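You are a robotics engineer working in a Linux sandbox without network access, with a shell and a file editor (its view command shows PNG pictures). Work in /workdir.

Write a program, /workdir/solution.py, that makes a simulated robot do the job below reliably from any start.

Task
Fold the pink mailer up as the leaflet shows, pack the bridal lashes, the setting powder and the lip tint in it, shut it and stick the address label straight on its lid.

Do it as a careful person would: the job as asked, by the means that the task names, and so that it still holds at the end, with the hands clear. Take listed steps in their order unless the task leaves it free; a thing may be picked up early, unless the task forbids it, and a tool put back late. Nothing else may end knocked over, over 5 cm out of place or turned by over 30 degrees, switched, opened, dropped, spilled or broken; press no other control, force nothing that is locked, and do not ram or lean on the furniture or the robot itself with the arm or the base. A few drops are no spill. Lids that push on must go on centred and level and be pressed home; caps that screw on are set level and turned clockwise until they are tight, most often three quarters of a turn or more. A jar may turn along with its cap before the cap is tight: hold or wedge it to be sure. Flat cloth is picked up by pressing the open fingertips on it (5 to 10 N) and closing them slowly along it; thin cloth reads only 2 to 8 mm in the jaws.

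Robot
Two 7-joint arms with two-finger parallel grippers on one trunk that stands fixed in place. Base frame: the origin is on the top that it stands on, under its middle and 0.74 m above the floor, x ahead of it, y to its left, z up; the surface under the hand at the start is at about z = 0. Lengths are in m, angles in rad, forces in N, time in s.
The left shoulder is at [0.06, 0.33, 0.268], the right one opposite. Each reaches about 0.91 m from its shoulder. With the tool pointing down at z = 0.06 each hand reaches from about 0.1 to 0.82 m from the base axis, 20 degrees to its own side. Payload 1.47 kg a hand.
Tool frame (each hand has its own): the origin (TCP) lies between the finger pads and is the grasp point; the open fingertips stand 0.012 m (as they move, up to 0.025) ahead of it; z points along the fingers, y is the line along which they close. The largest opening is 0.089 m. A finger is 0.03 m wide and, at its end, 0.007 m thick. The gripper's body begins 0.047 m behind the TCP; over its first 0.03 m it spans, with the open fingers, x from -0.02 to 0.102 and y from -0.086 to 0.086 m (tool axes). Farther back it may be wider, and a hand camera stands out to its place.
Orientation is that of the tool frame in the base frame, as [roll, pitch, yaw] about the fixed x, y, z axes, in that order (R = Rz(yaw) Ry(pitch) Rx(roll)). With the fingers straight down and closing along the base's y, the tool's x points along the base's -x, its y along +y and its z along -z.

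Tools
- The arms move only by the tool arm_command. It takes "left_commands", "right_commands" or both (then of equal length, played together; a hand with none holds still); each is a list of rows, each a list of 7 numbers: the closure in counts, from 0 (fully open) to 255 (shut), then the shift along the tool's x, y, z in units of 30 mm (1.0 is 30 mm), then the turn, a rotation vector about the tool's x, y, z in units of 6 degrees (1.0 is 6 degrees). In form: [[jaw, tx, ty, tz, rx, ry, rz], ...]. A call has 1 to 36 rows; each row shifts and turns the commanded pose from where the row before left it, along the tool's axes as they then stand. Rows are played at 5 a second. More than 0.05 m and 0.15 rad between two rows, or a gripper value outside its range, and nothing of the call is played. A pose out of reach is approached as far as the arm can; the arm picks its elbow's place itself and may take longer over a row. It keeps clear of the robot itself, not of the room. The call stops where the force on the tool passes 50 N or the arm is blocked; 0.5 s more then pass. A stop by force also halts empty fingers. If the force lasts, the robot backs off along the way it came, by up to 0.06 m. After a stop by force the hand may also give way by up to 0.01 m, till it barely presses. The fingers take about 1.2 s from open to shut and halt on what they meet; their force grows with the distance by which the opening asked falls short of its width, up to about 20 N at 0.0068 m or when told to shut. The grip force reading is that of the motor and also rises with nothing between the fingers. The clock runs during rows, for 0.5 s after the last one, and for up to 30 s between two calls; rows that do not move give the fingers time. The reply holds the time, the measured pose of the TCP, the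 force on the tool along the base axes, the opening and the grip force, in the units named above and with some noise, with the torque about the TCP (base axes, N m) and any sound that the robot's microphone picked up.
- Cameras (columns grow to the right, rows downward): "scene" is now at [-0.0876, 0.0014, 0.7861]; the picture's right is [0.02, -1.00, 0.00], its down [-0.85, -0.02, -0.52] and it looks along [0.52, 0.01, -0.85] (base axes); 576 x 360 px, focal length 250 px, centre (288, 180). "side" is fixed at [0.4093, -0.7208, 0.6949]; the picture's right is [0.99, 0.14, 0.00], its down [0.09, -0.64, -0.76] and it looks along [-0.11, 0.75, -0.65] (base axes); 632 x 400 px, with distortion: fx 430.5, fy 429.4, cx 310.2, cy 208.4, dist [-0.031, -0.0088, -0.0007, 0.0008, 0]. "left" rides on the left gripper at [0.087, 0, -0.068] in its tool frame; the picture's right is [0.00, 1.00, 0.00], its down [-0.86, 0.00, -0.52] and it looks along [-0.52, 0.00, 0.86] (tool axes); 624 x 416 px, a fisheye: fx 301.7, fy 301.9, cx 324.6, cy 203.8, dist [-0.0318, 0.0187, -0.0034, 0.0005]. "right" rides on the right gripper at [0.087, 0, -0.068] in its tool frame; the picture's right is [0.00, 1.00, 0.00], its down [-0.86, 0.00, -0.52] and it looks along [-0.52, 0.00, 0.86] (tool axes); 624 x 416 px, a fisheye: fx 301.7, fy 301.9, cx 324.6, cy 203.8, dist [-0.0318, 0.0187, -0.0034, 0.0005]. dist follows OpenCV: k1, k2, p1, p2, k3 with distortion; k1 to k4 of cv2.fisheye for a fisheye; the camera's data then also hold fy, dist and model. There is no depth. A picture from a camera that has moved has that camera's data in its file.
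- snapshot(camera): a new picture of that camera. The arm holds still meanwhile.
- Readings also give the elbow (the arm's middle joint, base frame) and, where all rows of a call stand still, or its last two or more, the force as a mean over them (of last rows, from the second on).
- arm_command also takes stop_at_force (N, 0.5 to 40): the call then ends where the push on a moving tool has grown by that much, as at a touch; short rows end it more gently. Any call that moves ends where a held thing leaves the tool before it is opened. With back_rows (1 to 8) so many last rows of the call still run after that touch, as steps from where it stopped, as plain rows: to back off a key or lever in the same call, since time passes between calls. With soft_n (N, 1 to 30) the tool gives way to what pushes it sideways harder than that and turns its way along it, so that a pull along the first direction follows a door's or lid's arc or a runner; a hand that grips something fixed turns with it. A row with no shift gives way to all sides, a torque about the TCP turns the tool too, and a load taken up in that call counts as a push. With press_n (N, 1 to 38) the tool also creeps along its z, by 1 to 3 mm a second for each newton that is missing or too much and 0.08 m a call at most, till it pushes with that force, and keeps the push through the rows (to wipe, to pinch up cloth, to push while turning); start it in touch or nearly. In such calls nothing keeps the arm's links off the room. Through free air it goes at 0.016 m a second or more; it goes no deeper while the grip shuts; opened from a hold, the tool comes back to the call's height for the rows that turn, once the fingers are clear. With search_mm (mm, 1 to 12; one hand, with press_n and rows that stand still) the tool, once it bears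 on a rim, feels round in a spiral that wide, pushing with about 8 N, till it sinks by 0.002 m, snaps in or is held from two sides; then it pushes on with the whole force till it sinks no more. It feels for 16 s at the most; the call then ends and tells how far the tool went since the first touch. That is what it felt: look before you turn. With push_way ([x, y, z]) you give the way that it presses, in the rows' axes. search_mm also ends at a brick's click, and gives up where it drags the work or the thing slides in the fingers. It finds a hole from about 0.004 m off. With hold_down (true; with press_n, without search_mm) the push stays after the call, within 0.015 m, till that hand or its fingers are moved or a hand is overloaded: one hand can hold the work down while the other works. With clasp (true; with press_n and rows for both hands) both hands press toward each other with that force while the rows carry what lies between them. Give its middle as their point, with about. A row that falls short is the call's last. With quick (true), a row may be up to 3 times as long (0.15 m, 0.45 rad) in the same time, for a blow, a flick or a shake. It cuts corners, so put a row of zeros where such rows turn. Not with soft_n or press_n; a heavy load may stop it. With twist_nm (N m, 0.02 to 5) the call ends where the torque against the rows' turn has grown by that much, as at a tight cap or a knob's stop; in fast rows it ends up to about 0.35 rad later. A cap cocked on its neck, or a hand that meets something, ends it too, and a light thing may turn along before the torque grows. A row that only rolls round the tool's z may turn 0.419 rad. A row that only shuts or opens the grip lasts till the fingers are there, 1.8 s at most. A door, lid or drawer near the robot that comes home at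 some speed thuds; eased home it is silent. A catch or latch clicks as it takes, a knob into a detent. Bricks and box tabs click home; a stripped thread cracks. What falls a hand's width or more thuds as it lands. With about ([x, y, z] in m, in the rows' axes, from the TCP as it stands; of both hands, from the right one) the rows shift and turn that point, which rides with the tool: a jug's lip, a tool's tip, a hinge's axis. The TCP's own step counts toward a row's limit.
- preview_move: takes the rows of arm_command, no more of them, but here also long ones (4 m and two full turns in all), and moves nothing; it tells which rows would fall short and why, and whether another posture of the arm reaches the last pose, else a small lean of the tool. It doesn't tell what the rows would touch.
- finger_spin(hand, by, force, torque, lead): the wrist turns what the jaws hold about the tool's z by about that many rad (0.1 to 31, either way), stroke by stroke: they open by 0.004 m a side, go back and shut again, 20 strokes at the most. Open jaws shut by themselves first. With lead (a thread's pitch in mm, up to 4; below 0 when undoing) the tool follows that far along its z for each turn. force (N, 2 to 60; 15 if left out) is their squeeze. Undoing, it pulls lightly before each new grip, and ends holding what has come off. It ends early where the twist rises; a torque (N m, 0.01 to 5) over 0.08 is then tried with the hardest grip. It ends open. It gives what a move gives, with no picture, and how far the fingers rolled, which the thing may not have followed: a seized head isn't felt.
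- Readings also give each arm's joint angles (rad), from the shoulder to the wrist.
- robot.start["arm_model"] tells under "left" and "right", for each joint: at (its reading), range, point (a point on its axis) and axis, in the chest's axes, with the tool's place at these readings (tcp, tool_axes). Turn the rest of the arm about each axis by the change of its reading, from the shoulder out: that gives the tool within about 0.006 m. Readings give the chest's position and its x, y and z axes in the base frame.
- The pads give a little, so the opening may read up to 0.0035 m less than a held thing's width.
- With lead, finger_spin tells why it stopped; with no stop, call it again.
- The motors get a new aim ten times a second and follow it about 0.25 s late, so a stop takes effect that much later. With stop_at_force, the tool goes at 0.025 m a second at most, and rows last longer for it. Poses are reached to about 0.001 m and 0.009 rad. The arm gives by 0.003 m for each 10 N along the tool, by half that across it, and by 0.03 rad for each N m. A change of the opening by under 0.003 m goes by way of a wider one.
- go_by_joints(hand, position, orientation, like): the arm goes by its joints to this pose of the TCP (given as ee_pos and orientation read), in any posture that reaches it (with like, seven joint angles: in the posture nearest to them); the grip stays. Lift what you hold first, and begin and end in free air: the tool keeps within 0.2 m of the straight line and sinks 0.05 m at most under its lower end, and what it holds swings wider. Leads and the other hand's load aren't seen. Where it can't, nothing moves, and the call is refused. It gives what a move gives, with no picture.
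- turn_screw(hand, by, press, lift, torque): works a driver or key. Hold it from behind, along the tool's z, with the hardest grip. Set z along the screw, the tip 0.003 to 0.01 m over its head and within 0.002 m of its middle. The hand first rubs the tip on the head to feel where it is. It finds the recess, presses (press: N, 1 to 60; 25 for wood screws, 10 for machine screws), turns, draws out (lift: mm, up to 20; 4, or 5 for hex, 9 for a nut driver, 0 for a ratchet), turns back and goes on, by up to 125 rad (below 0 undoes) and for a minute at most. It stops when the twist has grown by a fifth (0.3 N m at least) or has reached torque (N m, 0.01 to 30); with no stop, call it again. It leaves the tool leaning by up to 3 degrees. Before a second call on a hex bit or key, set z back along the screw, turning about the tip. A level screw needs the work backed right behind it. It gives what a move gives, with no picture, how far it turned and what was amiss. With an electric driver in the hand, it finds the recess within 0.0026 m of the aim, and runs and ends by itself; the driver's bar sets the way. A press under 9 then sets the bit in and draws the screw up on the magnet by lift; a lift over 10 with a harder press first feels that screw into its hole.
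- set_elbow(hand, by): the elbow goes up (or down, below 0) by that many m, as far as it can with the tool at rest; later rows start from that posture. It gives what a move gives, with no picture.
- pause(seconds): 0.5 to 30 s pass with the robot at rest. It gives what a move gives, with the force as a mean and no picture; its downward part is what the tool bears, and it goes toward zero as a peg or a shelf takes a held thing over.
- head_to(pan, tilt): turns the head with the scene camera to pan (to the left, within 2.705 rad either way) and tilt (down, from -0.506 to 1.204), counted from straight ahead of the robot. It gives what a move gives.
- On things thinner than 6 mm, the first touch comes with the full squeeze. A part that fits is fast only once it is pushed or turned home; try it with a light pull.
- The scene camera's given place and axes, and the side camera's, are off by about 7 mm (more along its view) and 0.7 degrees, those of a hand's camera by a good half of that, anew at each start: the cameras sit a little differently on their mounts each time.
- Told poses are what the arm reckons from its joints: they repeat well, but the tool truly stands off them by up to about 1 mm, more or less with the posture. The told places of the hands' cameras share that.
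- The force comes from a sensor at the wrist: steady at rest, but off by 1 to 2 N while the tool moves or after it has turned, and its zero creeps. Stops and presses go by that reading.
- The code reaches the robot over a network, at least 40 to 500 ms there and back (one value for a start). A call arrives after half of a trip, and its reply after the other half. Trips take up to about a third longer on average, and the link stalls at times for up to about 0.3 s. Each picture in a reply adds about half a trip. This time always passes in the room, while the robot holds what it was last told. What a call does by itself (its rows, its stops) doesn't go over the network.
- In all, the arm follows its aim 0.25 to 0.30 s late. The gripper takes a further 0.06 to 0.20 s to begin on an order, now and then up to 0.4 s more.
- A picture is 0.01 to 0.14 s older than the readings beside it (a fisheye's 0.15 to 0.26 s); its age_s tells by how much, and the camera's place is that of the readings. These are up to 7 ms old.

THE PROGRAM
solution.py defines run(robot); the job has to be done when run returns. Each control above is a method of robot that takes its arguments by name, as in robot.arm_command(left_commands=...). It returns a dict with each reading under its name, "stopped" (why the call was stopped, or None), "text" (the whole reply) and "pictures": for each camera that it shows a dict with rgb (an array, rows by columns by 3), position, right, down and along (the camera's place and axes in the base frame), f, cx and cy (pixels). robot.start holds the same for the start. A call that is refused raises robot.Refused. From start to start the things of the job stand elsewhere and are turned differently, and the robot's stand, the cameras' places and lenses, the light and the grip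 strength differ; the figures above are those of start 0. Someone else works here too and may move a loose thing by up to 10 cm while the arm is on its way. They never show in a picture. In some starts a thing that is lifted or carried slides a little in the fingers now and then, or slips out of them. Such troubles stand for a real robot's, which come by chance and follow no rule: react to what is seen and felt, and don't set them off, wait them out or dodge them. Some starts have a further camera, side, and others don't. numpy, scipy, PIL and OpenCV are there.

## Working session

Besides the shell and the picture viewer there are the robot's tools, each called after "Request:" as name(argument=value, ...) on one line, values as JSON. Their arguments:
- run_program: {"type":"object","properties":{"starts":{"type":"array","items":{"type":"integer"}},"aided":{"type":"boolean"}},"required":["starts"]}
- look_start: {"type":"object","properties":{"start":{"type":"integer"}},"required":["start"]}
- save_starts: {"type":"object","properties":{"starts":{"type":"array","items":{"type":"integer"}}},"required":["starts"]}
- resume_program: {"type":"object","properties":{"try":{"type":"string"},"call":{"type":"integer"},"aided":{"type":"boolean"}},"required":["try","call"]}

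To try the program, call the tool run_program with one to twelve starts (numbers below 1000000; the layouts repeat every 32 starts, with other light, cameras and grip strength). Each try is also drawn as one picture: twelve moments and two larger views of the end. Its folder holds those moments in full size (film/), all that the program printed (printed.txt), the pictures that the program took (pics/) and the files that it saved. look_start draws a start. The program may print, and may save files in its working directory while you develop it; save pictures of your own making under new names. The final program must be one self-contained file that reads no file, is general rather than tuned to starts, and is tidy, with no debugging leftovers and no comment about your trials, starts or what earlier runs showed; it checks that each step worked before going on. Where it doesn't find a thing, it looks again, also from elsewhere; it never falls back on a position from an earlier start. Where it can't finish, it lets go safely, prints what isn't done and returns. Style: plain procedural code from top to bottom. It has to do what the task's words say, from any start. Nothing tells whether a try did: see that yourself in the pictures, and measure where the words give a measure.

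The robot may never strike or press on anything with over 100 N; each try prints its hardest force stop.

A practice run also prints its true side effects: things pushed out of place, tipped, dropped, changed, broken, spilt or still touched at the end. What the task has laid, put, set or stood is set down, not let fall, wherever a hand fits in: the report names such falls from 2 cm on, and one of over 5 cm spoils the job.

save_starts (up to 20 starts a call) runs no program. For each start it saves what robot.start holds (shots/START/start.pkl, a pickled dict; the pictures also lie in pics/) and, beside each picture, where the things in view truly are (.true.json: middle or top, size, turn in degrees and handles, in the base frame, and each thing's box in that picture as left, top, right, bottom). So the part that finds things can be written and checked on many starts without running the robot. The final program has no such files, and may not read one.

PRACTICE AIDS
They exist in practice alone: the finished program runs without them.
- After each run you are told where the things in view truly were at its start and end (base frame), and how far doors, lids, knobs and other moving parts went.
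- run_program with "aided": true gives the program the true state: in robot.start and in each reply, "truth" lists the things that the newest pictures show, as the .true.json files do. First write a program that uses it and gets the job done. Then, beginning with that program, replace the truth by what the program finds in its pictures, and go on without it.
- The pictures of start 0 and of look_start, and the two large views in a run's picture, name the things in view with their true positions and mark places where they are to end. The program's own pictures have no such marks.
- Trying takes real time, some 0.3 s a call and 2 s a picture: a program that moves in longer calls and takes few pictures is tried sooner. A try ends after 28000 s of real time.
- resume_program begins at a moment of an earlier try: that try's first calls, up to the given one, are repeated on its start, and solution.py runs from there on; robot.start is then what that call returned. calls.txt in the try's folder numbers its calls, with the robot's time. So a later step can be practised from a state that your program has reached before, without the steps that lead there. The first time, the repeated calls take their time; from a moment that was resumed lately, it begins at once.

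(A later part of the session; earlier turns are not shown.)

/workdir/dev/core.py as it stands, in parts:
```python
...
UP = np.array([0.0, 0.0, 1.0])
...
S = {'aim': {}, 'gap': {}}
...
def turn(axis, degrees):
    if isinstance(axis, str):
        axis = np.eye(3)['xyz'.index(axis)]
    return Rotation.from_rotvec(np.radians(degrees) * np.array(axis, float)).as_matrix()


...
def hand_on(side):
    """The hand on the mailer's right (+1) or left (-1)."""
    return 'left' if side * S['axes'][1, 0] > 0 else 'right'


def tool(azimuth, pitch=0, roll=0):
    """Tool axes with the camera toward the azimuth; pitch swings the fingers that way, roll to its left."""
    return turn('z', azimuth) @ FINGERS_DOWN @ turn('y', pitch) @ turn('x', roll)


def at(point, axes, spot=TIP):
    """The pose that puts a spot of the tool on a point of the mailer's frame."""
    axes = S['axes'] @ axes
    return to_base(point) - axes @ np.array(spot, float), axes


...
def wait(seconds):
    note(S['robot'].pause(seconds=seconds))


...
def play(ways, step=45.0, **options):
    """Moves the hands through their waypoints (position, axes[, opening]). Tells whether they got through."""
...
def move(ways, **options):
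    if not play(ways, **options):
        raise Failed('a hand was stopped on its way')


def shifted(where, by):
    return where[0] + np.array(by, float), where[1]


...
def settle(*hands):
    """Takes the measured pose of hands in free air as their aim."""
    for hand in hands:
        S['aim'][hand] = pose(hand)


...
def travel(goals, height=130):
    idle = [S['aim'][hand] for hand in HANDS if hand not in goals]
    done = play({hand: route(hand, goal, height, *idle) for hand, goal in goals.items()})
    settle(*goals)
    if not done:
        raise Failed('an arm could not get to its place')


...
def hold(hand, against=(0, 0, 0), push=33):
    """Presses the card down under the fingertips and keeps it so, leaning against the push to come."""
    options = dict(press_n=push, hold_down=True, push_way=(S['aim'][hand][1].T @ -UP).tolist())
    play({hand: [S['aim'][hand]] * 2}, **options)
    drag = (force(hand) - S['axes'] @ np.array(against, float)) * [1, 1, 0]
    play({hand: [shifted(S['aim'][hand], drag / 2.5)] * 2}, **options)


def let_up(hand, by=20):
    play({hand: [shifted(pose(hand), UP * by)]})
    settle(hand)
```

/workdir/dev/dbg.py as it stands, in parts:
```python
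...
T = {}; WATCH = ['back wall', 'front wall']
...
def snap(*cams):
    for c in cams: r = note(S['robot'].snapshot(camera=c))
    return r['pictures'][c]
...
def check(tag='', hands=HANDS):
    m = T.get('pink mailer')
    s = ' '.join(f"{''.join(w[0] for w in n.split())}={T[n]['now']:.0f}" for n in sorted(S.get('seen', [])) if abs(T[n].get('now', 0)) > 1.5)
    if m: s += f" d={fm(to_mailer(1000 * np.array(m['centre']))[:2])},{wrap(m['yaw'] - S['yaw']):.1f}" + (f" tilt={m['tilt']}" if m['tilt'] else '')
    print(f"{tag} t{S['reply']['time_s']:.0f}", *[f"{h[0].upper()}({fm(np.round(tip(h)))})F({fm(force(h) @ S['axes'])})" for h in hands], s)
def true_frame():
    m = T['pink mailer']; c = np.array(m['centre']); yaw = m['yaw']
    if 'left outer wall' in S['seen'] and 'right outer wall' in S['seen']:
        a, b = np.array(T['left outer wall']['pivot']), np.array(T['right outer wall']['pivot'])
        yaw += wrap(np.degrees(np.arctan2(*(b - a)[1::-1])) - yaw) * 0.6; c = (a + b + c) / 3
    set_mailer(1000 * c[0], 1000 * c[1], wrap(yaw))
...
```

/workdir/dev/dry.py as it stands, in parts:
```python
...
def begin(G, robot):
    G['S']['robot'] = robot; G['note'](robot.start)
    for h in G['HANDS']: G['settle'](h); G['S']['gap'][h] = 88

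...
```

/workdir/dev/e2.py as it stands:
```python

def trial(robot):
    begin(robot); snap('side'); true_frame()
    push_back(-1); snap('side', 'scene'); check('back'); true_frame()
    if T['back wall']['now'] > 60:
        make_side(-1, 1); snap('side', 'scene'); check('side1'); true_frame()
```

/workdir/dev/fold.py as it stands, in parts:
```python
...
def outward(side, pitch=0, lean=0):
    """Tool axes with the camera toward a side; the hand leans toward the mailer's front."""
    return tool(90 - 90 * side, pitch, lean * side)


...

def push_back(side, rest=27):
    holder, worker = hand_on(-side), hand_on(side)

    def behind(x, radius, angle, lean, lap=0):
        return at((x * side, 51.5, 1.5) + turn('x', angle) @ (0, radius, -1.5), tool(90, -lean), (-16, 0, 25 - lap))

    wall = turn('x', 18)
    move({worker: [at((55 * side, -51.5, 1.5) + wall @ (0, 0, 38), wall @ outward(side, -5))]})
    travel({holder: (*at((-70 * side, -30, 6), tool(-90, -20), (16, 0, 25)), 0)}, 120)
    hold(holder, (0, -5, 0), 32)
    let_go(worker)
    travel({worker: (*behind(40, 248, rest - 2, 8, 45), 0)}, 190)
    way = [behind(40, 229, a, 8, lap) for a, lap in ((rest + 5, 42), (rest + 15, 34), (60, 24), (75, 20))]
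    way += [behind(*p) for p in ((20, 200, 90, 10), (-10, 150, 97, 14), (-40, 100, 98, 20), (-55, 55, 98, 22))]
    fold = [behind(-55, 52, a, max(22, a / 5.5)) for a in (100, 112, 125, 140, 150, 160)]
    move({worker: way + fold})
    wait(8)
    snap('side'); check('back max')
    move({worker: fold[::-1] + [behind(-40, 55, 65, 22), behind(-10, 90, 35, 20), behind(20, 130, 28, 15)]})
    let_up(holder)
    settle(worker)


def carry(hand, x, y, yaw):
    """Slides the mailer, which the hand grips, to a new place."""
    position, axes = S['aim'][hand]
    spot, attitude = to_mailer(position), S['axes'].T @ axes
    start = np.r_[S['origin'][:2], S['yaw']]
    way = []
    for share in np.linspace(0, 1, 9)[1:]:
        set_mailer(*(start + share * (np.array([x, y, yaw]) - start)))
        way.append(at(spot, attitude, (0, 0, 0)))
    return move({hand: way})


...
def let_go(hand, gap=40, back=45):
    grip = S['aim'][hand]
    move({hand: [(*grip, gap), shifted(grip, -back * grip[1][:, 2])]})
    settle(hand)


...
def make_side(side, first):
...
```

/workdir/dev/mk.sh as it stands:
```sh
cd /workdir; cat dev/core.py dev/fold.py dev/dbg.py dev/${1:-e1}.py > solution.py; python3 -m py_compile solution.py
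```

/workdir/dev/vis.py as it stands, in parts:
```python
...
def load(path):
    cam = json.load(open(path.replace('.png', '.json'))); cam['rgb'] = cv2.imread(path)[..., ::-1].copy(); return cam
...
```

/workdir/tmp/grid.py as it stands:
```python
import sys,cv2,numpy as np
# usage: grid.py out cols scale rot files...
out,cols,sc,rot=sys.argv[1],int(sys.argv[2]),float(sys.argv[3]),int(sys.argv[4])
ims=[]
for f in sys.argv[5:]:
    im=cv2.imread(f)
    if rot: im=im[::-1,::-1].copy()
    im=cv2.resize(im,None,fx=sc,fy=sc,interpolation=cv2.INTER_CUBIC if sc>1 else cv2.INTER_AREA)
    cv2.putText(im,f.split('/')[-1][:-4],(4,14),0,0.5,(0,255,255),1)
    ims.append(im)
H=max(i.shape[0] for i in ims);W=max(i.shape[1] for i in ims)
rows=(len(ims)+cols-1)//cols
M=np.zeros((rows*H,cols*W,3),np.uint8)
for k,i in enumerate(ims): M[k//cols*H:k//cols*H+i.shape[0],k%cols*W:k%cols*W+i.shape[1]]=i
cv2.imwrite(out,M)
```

```bash
cd /workdir && python3 - <<'E'
import pickle,numpy as np
np.set_printoptions(suppress=True,precision=1)
for e in pickle.load(open('runs/052_start0/log.pkl','rb')): print(e['hand'],e['t'],len(e['path']),e['F'],e['path'][-1][0],e['at'][:2])
E
python3 tmp/grid.py tmp/a.png 2 1 0 $(ls runs/052_start0/film/*.png | sed -n '3p;6p;8p;11p')
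```

```text
right 67.2 4 [-0.7  0.1  2.6] [514.3  -0.4  61.3] ['move:137', 'push_back:298']
left 70.8 15 [-0.7  2.4 -2.1] [446. 117.  35.] ['travel:196', 'push_back:299']
left 71.9 3 [-4.9  4.6  9.3] [446.4 117.3  35.7] ['hold:218', 'push_back:300']
left 73.1 3 [-7.4  6.7 28.6] [444.5 116.7  27.4] ['hold:220', 'push_back:300']
right 74.8 3 [-0.4  0.4 -0.2] [528.6  -1.9 104. ] ['move:137', 'let_go:341']
right 84.7 43 [-1.9  2.3 -1.5] [155.7 -44.5  82.9] ['travel:196', 'push_back:302']
right 88.6 22 [-2.3  1.8 -0.4] [396.5  93.3  34.8] ['move:137', 'push_back:306']
```

View /workdir/tmp/a.png

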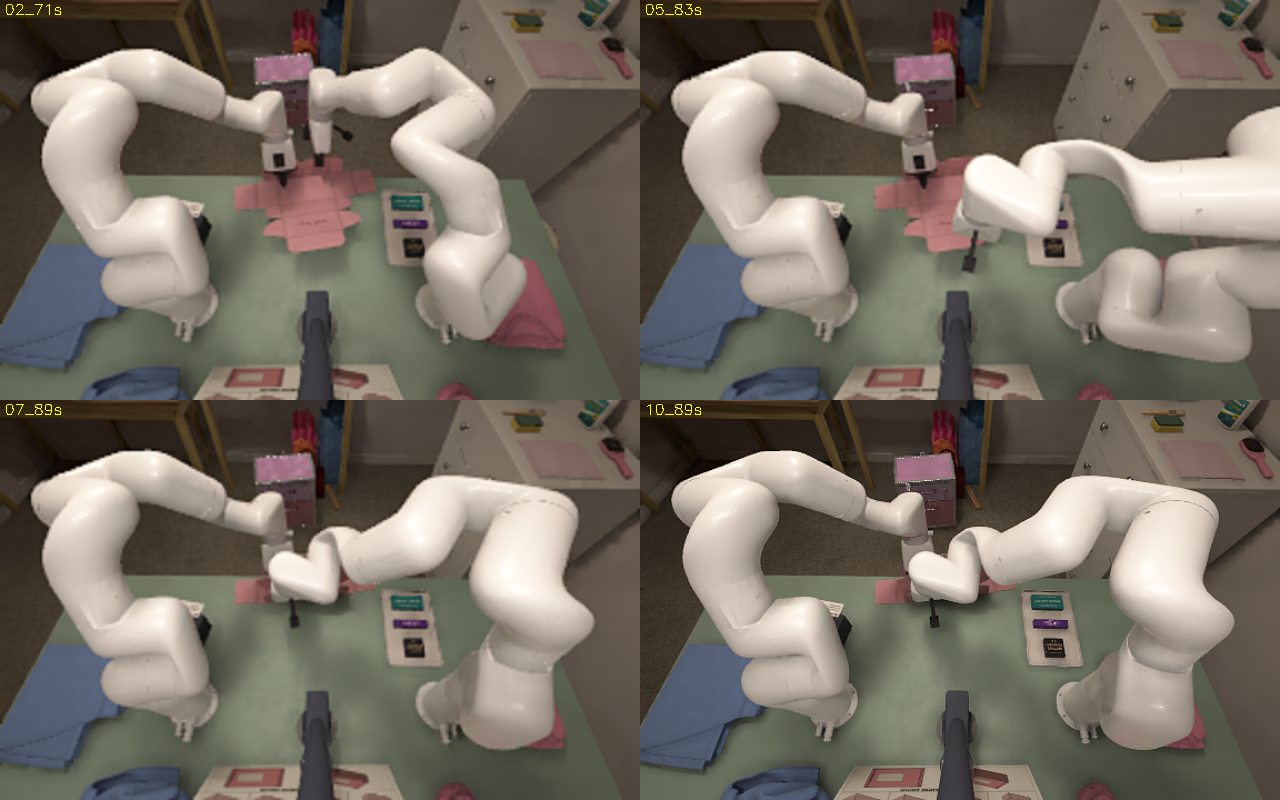

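```bash
cd /workdir && python3 - <<'E'
import cv2,glob,numpy as np
fs=sorted(glob.glob('runs/051_start0/pics/*side.png'))[1:5]
ims=[cv2.resize(cv2.imread(f)[0:290,190:500],None,fx=2,fy=2,interpolation=cv2.INTER_CUBIC) for f in fs]
cv2.imwrite('tmp/b.png',np.hstack([ims[0],ims[2],ims[3]]))
E
```

```text
(no output)
```

View /workdir/tmp/b.png

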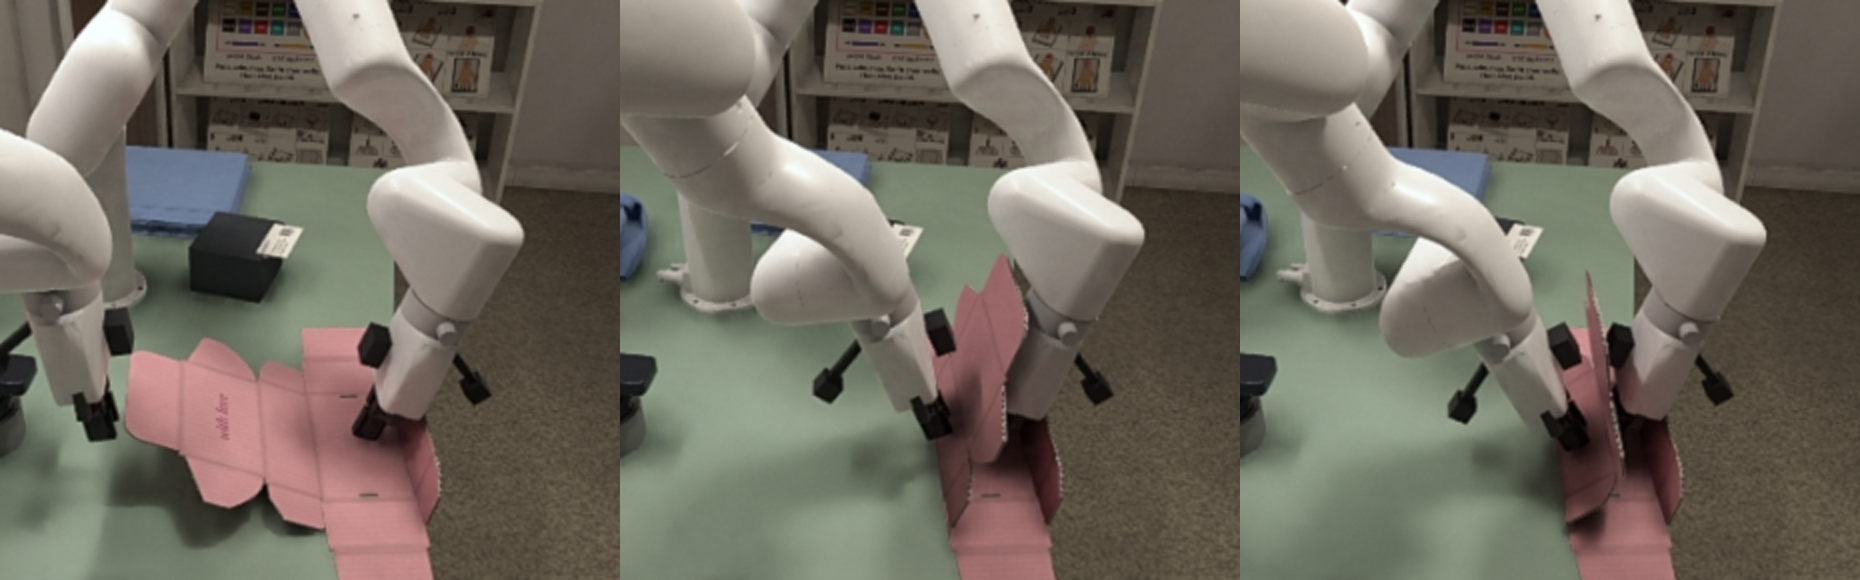

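```bash
cd /workdir
python3 - <<'E'
s=open('dev/fold.py').read()
a=s.index("def push_back"); b=s.index("def carry")
s=s[:a]+'''def push_back(side, rest=27):
    holder, worker = hand_on(-side), hand_on(side)

    def behind(x, radius, angle, lean, lap=0, above=0):
        axes = tool(90, -lean, side * np.interp(x, (0, 120), (0, 8)))
        return at((x * side, 51.5, 1.5 + above) + turn('x', angle) @ (0, radius, -1.5), axes, (-16, 0, 25 - lap))

    wall = turn('x', 18)
    move({worker: [at((55 * side, -51.5, 1.5) + wall @ (0, 0, 38), wall @ outward(side, -5))]})
    travel({holder: (*at((-70 * side, -28, 5), tool(-90, -17), (16, 0, 25)), 0)}, 120)
    hold(holder, (0, -3, 0), 30)
    snap('side'); check('held')
    let_go(worker)
    travel({worker: (*behind(122, 170, rest - 2, 8, 30), 0)}, 170)
    snap('side'); check('p0')
    way = [behind(122, 149, *p) for p in ((rest + 5, 8, 30), (rest + 15, 8, 25), (60, 10, 20), (75, 14, 18), (90, 22, 18))]
    way += [behind(*p) for p in ((100, 122, 98, 22), (60, 115, 100, 22), (-10, 90, 100, 22))]
    fold = [behind(-55, *p) for p in ((69, 103, 22, 0, 13), (69, 116, 22, 0, 11), (69, 130, 24, 0, 7), (60, 143, 26), (58, 152, 27), (58, 159, 27))]
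    move({worker: way})
    snap('side'); check('p1')
    move({worker: fold})
    wait(8)
    snap('side'); check('back max')
    move({worker: [behind(-55, 55, a, 26) for a in (140, 120, 95, 65)] + [behind(-10, 90, 35, 24), behind(20, 140, 28, 15)]})
    let_up(holder)
    settle(worker)


'''+s[b:]
open('dev/fold.py','w').write(s)
s=open('dev/core.py').read()
s=s.replace("    play({hand: [S['aim'][hand]] * 2}, **options)\n","    play({hand: [shifted(S['aim'][hand], -6 * UP)] * 4}, **options)\n")
open('dev/core.py','w').write(s)
open('dev/e2.py','w').write('''
def trial(robot):
    begin(robot); snap('side'); true_frame(); carry('right', 420, 45, 90)
    push_back(-1); snap('side', 'scene'); check('back'); true_frame()
    if T['back wall']['now'] > 60:
        make_side(-1, 1); snap('side', 'scene'); check('side1'); true_frame()
''')
E
sh dev/mk.sh e2; python3 -c "
exec(open('dev/core.py').read()); print(tool(90,0,8)[:,2])"
```

```text
[-1.39173101e-01  3.09026362e-17 -9.90268069e-01]
```

Request:
resume_program(try="049_start0", call=28, aided=true)

```text
start 0: the program ran to its end; ended at 189 s after 64 calls; force stops 0; side effects: gift left inner is still touched; picture: runs/053_start0/film.png
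truly, at the start (base frame, m): pink mailer middle [0.304, 0.05, 0.002], turned 94.0 degrees; bridal lashes middle [0.377, -0.289, 0.013], turned 89.0 degrees; pink mailer inside top [0.3, 0.05, 0.003], turned 94.0 degrees; setting powder middle [0.221, -0.285, 0.013], turned 89.0 degrees; lip tint middle [0.299, -0.287, 0.014], turned 89.0 degrees; address label middle [0.313, 0.386, 0.076], turned 79.0 degrees; pink mailer right front ear middle [0.381, 0.168, 0.002], turned to -0.0 degrees (shut 90.0, open 0.0); pink mailer front wall middle [0.39, 0.056, 0.002], turned to 0.0 degrees (shut 90.0, open 0.0); pink mailer right outer wall middle [0.296, 0.178, 0.002], turned to -0.0 degrees (shut 90.0, open 0.0); order tray middle [0.297, -0.287, 0.006], turned 89.0 degrees; pink mailer right wall top middle [0.294, 0.215, 0.002], turned to -0.0 degrees (shut 90.0, open 0.0); pink mailer left inner wall middle [0.317, -0.152, 0.002], turned to -0.0 degrees (shut 90.0, open 0.0); pink mailer right inner wall middle [0.291, 0.252, 0.002], turned to -0.0 degrees (shut 90.0, open 0.0); pink mailer left front ear middle [0.396, -0.057, 0.002], turned to -0.0 degrees (shut 90.0, open 0.0); pink mailer left wall top middle [0.315, -0.116, 0.002], turned to -0.0 degrees (shut 90.0, open 0.0); pink mailer right back ear middle [0.213, 0.157, 0.002], turned to 0.0 degrees (shut 90.0, open 0.0)
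truly, at the end (base frame, m): pink mailer middle [0.419, 0.046, 0.002], turned 91.0 degrees; bridal lashes middle [0.377, -0.289, 0.013], turned 89.0 degrees; pink mailer inside top [0.415, 0.045, 0.003], turned 91.0 degrees; setting powder middle [0.221, -0.285, 0.013], turned 89.0 degrees; lip tint middle [0.299, -0.287, 0.014], turned 89.0 degrees; address label middle [0.313, 0.386, 0.076], turned 79.0 degrees; pink mailer left wall top middle [0.42, -0.054, 0.073], turned to 41.2 degrees (shut 90.0, open 0.0); pink mailer left inner wall middle [0.42, -0.022, 0.062], turned to 80.4 degrees (shut 90.0, open 0.0); pink mailer left front ear middle [0.454, -0.045, 0.038], turned to 88.6 degrees (shut 90.0, open 0.0); pink mailer left outer wall middle [0.42, -0.052, 0.036], turned to 82.8 degrees (shut 90.0, open 0.0); pink mailer front wall middle [0.476, 0.046, 0.035], turned to 81.3 degrees (shut 90.0, open 0.0); pink mailer left back ear middle [0.384, -0.046, 0.038], turned to 87.5 degrees (shut 90.0, open 0.0); pink mailer right front ear middle [0.475, 0.159, 0.034], turned to -0.2 degrees (shut 90.0, open 0.0); pink mailer left lid wing middle [0.32, -0.063, 0.104], turned to 1.0 degrees (shut 90.0, open 0.0); pink mailer back wall middle [0.361, 0.045, 0.036], turned to 79.0 degrees (shut 90.0, open 0.0); pink mailer lid middle [0.319, 0.045, 0.104], turned to -34.8 degrees (shut 90.0, open 0.0)
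truly, parts that move: pink mailer right front ear turns from 90 (shut) to 0 (open) degrees: -0 at the start, -0.4 to -0 on the way, -0.2 at the end; pink mailer front wall turns from 90 (shut) to 0 (open) degrees: 0 at the start, 0 to 92.7 on the way, 81.3 at the end; pink mailer right outer wall turns from 90 (shut) to 0 (open) degrees: -0 at the start, -0 to 2.6 on the way, 0.6 at the end; pink mailer right wall top turns from 90 (shut) to 0 (open) degrees: -0 at the start, -0 to -0 on the way, -0 at the end; pink mailer left inner wall turns from 90 (shut) to 0 (open) degrees: -0 at the start, -0 to 118.2 on the way, 80.4 at the end; pink mailer right inner wall turns from 90 (shut) to 0 (open) degrees: -0 at the start, -0 to -0 on the way, -0 at the end; pink mailer left front ear turns from 90 (shut) to 0 (open) degrees: -0 at the start, -1.4 to 154.6 on the way, 88.6 at the end; pink mailer left wall top turns from 90 (shut) to 0 (open) degrees: -0 at the start, -0 to 69.9 on the way, 41.2 at the end
held t76 L(69,-13,6)F(2.2,2.6,24.6) R(-55,-63,37)F(-0.4,-0.5,-0.6) bw=27 fw=72 d=-0,1,0.0
p0 t88 L(69,-13,6)F(2.8,4.1,29.2) R(-117,218,39)F(2,1.9,-1) bw=27 fw=72 d=0,0,0.0
p1 t91 L(69,-13,6)F(2.4,4,29.1) R(10,52,84)F(1.6,2.9,-0.3) bw=99 fw=72 l=4 d=-0,1,0.0
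back max t102 L(70,-14,6)F(2.5,0.5,30.3) R(60,10,29)F(-1.4,8.3,19.5) bw=148 fw=72 l=-68 rbe=-32 tf=3 d=0,0,0.0
back t106 L(75,-6,18)F(2.3,1.2,-2.6) R(-20,190,62)F(2.2,1.4,-0.3) bw=83 fw=72 l=-34 rbe=-15 d=-0,1,0.0
pushed t151 L(-0,-52,39)F(1.7,-0.4,-1.9) R(-45,85,194)F(-0.6,0.2,0) bw=93 fw=93 lbe=94 lfe=89 l=-16 rbe=-15 d=1,0,0.0 tilt=3
righted t153 L(-0,-52,40)F(1.7,0.3,-1.7) R(-45,221,168)F(-0.6,-0,-0.2) bw=82 fw=90 lbe=94 lfe=89 l=-31 rbe=-15 d=1,0,0.0
near t167 L(-0,-51,40)F(-0.1,1,-1.4) R(-88,13,31)F(1.4,-1,0.6) bw=78 fw=90 lbe=90 lfe=90 liw=108 low=90 lwt=69 l=-33 d=1,0,0.0
12.9
   ! stopped in row 1 (right hand): the held thing left the tool; the commanded pose is now the measured one
-87.3,11.9,19.8 -1.4,-0.2,2.3 [90, 62, 115]|-87.6,11.8,17.2 -0.7,1.1,6.5 [90, 61, 116]|-87.7,11.7,17 0.8,0.1,7.6 [90, 61, 116]|-87.8,11.3,17.3 3.5,-0,7.8 [90, 61, 116]|-88.6,11.3,17 4.7,-0.4,7.4 [90, 61, 116]|-89,11.3,17 5.3,-0.4,7.4 [90, 61, 116]|9.2
shut t182 L(-2,-51,40)F(-2.2,0.6,-1.9) R(-90,11,17)F(3.9,0.1,8.8) bw=79 fw=90 lbe=90 lfe=90 liw=118 low=90 lwt=62 d=0,0,0.0 tilt=1
9.2
pressed t184 L(-2,-51,40)F(-2.2,0.2,-2.3) R(-90,11,17)F(0.9,4.2,18.9) bw=79 fw=90 lbe=90 lfe=90 liw=118 low=90 lwt=62 d=0,0,0.0 tilt=1
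rel t186 L(-0,-52,39)F(0.3,-0.1,-2.1) R(-95,-12,74)F(0.7,0.3,1.6) bw=79 fw=90 lbe=88 lfe=89 liw=81 low=83 lwt=41 d=0,0,1.0
side1 t188 L(16,-51,81)F(1.4,0.6,-2.1) R(-95,-12,74)F(0,-0.4,2.3) bw=79 fw=81 lbe=88 lfe=89 liw=80 low=83 lwt=41 l=-35 d=1,0,1.0
```

```bash
cd /workdir && cat dev/core.py
```

```text
import re

import cv2
import numpy as np
from scipy.spatial.transform import Rotation

HANDS = ('left', 'right')
SHOULDER = {'left': np.array([60.0, 330.0, 268.0]), 'right': np.array([60.0, -330.0, 268.0])}
FINGERS_DOWN = np.diag([1.0, -1.0, -1.0])
UP = np.array([0.0, 0.0, 1.0])
OPEN = 88.8
TIP = (0, 0, 25)
HAND_BALLS = np.array([(0, 0, -70, 55), (-35, 0, -100, 32), (90, 0, -80, 35), (0, 0, -160, 45), (0, 0, -240, 60)], float)

S = {'aim': {}, 'gap': {}}


class Failed(Exception):
    pass


# ---------------------------------------------------------------- geometry

def turn(axis, degrees):
    if isinstance(axis, str):
        axis = np.eye(3)['xyz'.index(axis)]
    return Rotation.from_rotvec(np.radians(degrees) * np.array(axis, float)).as_matrix()


def heading(degrees):
    return np.array([np.cos(np.radians(degrees)), np.sin(np.radians(degrees)), 0.0])


def wrap(degrees, period=360):
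    return (degrees + period / 2) % period - period / 2


def set_mailer(x, y, yaw):
    S['origin'], S['yaw'], S['axes'] = np.array([x, y, 0.0]), yaw, turn('z', yaw)


def to_base(points):
    return np.asarray(points, float) @ S['axes'].T + S['origin']


def to_mailer(points):
    return (np.asarray(points, float) - S['origin']) @ S['axes']


def hand_on(side):
    """The hand on the mailer's right (+1) or left (-1)."""
    return 'left' if side * S['axes'][1, 0] > 0 else 'right'


def tool(azimuth, pitch=0, roll=0):
    """Tool axes with the camera toward the azimuth; pitch swings the fingers that way, roll to its left."""
    return turn('z', azimuth) @ FINGERS_DOWN @ turn('y', pitch) @ turn('x', roll)


def at(point, axes, spot=TIP):
    """The pose that puts a spot of the tool on a point of the mailer's frame."""
    axes = S['axes'] @ axes
    return to_base(point) - axes @ np.array(spot, float), axes


def ahead(gap):
    """How far the fingertips stand ahead of the TCP at an opening."""
    return np.sqrt(55 ** 2 - (gap / 2 - 9) ** 2) - 29.3


# ---------------------------------------------------------------- motion

def note(reply):
    S['reply'] = reply
    return reply


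def pose(hand):
    reply = S['reply']
    return 1000 * np.array(reply[hand + '_ee_pos']), Rotation.from_euler('xyz', reply[hand + '_orientation']).as_matrix()


def force(hand):
    return np.array(S['reply'].get(hand + '_mean force', S['reply'][hand + '_force']))


def opening(hand):
    return 1000 * S['reply'][hand + '_opening']


def wait(seconds):
    note(S['robot'].pause(seconds=seconds))


def line(start, end, step=45.0, swing=0.14):
    shift = end[0] - start[0]
    spin = Rotation.from_matrix(start[1].T @ end[1]).as_rotvec()
    count = max(1, int(np.ceil(max(np.linalg.norm(shift) / step, np.linalg.norm(spin) / swing) - 1e-6)))
    return [(start[0] + shift * k / count, start[1] @ Rotation.from_rotvec(spin * k / count).as_matrix(), *end[2:])
            for k in range(1, count + 1)]


def play(ways, step=45.0, **options):
    """Moves the hands through their waypoints (position, axes[, opening]). Tells whether they got through."""
    paths = {}
    for hand, way in ways.items():
        paths[hand], gap = [], S['gap'][hand]
        for start, end in zip([S['aim'][hand]] + way, way):
            gap = end[2] if len(end) > 2 else gap
            paths[hand] += line(start, (*end[:2], gap), step)
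    first, length = 0, max(len(path) for path in paths.values())
    while first < length:
        commands = {}
        for hand, path in paths.items():
            rows = commands[hand + '_commands'] = []
            for k in range(first, min(length, first + 36)):
                position, axes, S['gap'][hand] = path[min(k, len(path) - 1)]
                before, frame = S['aim'][hand]
                rows.append([float(np.clip(255 * (1 - S['gap'][hand] / OPEN), 0, 255))]
                            + (frame.T @ (position - before) / 30).tolist()
                            + (Rotation.from_matrix(frame.T @ axes).as_rotvec(degrees=True) / 6).tolist())
                S['aim'][hand] = (position, axes)
        reply = note(S['robot'].arm_command(**commands, **options))
        parted = re.search(r'stopped in row (\d+).*left the tool', reply['text'])
        if reply['stopped'] or 'out of reach' in reply['text']:
            settle(*paths)
            if not parted:
                return False
        elif 'press_n' in options:
            for hand in paths:
                S['aim'][hand] = shifted(pose(hand), -force(hand) / [2, 2, 3])
        first += int(parted.group(1)) if parted else 36
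    return True


def move(ways, **options):
    if not play(ways, **options):
        raise Failed('a hand was stopped on its way')


def shifted(where, by):
    return where[0] + np.array(by, float), where[1]


def nudge(hand, by, **options):
    return play({hand: [shifted(S['aim'][hand], by)]}, **options)


def settle(*hands):
    """Takes the measured pose of hands in free air as their aim."""
    for hand in hands:
        S['aim'][hand] = pose(hand)


def twist_and_lean(hand, where):
    """Splits an attitude into a turn about the vertical, within the wrist's range, and a lean."""
    along = where[1][:, 2]
    axis = np.cross(-UP, along)
    lean = axis / (np.linalg.norm(axis) + 1e-12) * np.arccos(np.clip(-along[2], -1, 1))
    side = Rotation.from_rotvec(-lean).apply(where[1][:, 0])
    out = where[0] - 247 * along - SHOULDER[hand]
    radial = np.degrees(np.arctan2(out[1], out[0]))
    return radial + wrap(np.degrees(np.arctan2(side[1], side[0])) - radial), lean


def clear_of(other, where):
    """The pose, shifted level as far as it takes to keep clear of the other hand."""
    balls = [p[0] + HAND_BALLS[:, :3] @ p[1].T for p in (where, other)]
    away = (balls[0][0] - balls[1][0]) * [1, 1, 0]
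    away /= np.linalg.norm(away)
    for shift in range(0, 150, 5):
        gaps = np.linalg.norm(balls[0][:, None] + shift * away - balls[1], axis=2) - HAND_BALLS[:, 3] - HAND_BALLS[:, 3:]
        if gaps.min() > 25:
            break
    return (where[0] + shift * away, *where[1:])


def route(hand, goal, height, other=None):
    """Waypoints up to a height, across and down to the goal."""
    start = S['aim'][hand]
    (twist0, lean0), (twist1, lean1) = twist_and_lean(hand, start), twist_and_lean(hand, goal)
    begin, end = (np.r_[p[0][:2], max(height, p[0][2])] for p in (start, goal))
    way = line(start, (begin, start[1])) if begin[2] > start[0][2] + 0.1 else []
    swing = np.hypot(np.radians(twist1 - twist0), np.linalg.norm(lean1 - lean0))
    count = max(1, int(np.ceil(max(np.linalg.norm(end - begin) / 45, swing / 0.13))))
    for share in np.linspace(0, 1, count + 1)[1:]:
        lean = Rotation.from_rotvec(lean0 + (lean1 - lean0) * share).as_matrix()
        way.append((begin + (end - begin) * share, lean @ tool(twist0 + (twist1 - twist0) * share), *goal[2:]))
        if other and share < 1:
            way[-1] = clear_of(other, way[-1])
    return way + [goal]


def travel(goals, height=130):
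    idle = [S['aim'][hand] for hand in HANDS if hand not in goals]
    done = play({hand: route(hand, goal, height, *idle) for hand, goal in goals.items()})
    settle(*goals)
    if not done:
        raise Failed('an arm could not get to its place')


def straighten(hand):
    """Untwists an arm whose upper link has wound round on the way."""
    joints = S['reply'][hand + '_joint angles']
    if abs(joints[2]) > 0.6:
        position, axes = pose(hand)
        out = position - 247 * axes[:, 2] - SHOULDER[hand]
        radial = np.arctan2(out[1], out[0])
        like = [radial, -0.4, 0, joints[3], 0, 1, radial - np.radians(twist_and_lean(hand, (position, axes))[0])]
        note(S['robot'].go_by_joints(hand=hand, position=(position / 1000).tolist(), like=like,
                                     orientation=Rotation.from_matrix(axes).as_euler('xyz').tolist()))
        settle(hand)


def hold(hand, against=(0, 0, 0), push=33):
    """Presses the card down under the fingertips and keeps it so, leaning against the push to come."""
    options = dict(press_n=push, hold_down=True, push_way=(S['aim'][hand][1].T @ -UP).tolist())
    play({hand: [shifted(S['aim'][hand], -6 * UP)] * 4}, **options)
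    drag = (force(hand) - S['axes'] @ np.array(against, float)) * [1, 1, 0]
    play({hand: [shifted(S['aim'][hand], drag / 2.5)] * 2}, **options)


def let_up(hand, by=20):
    play({hand: [shifted(pose(hand), UP * by)]})
    settle(hand)
```

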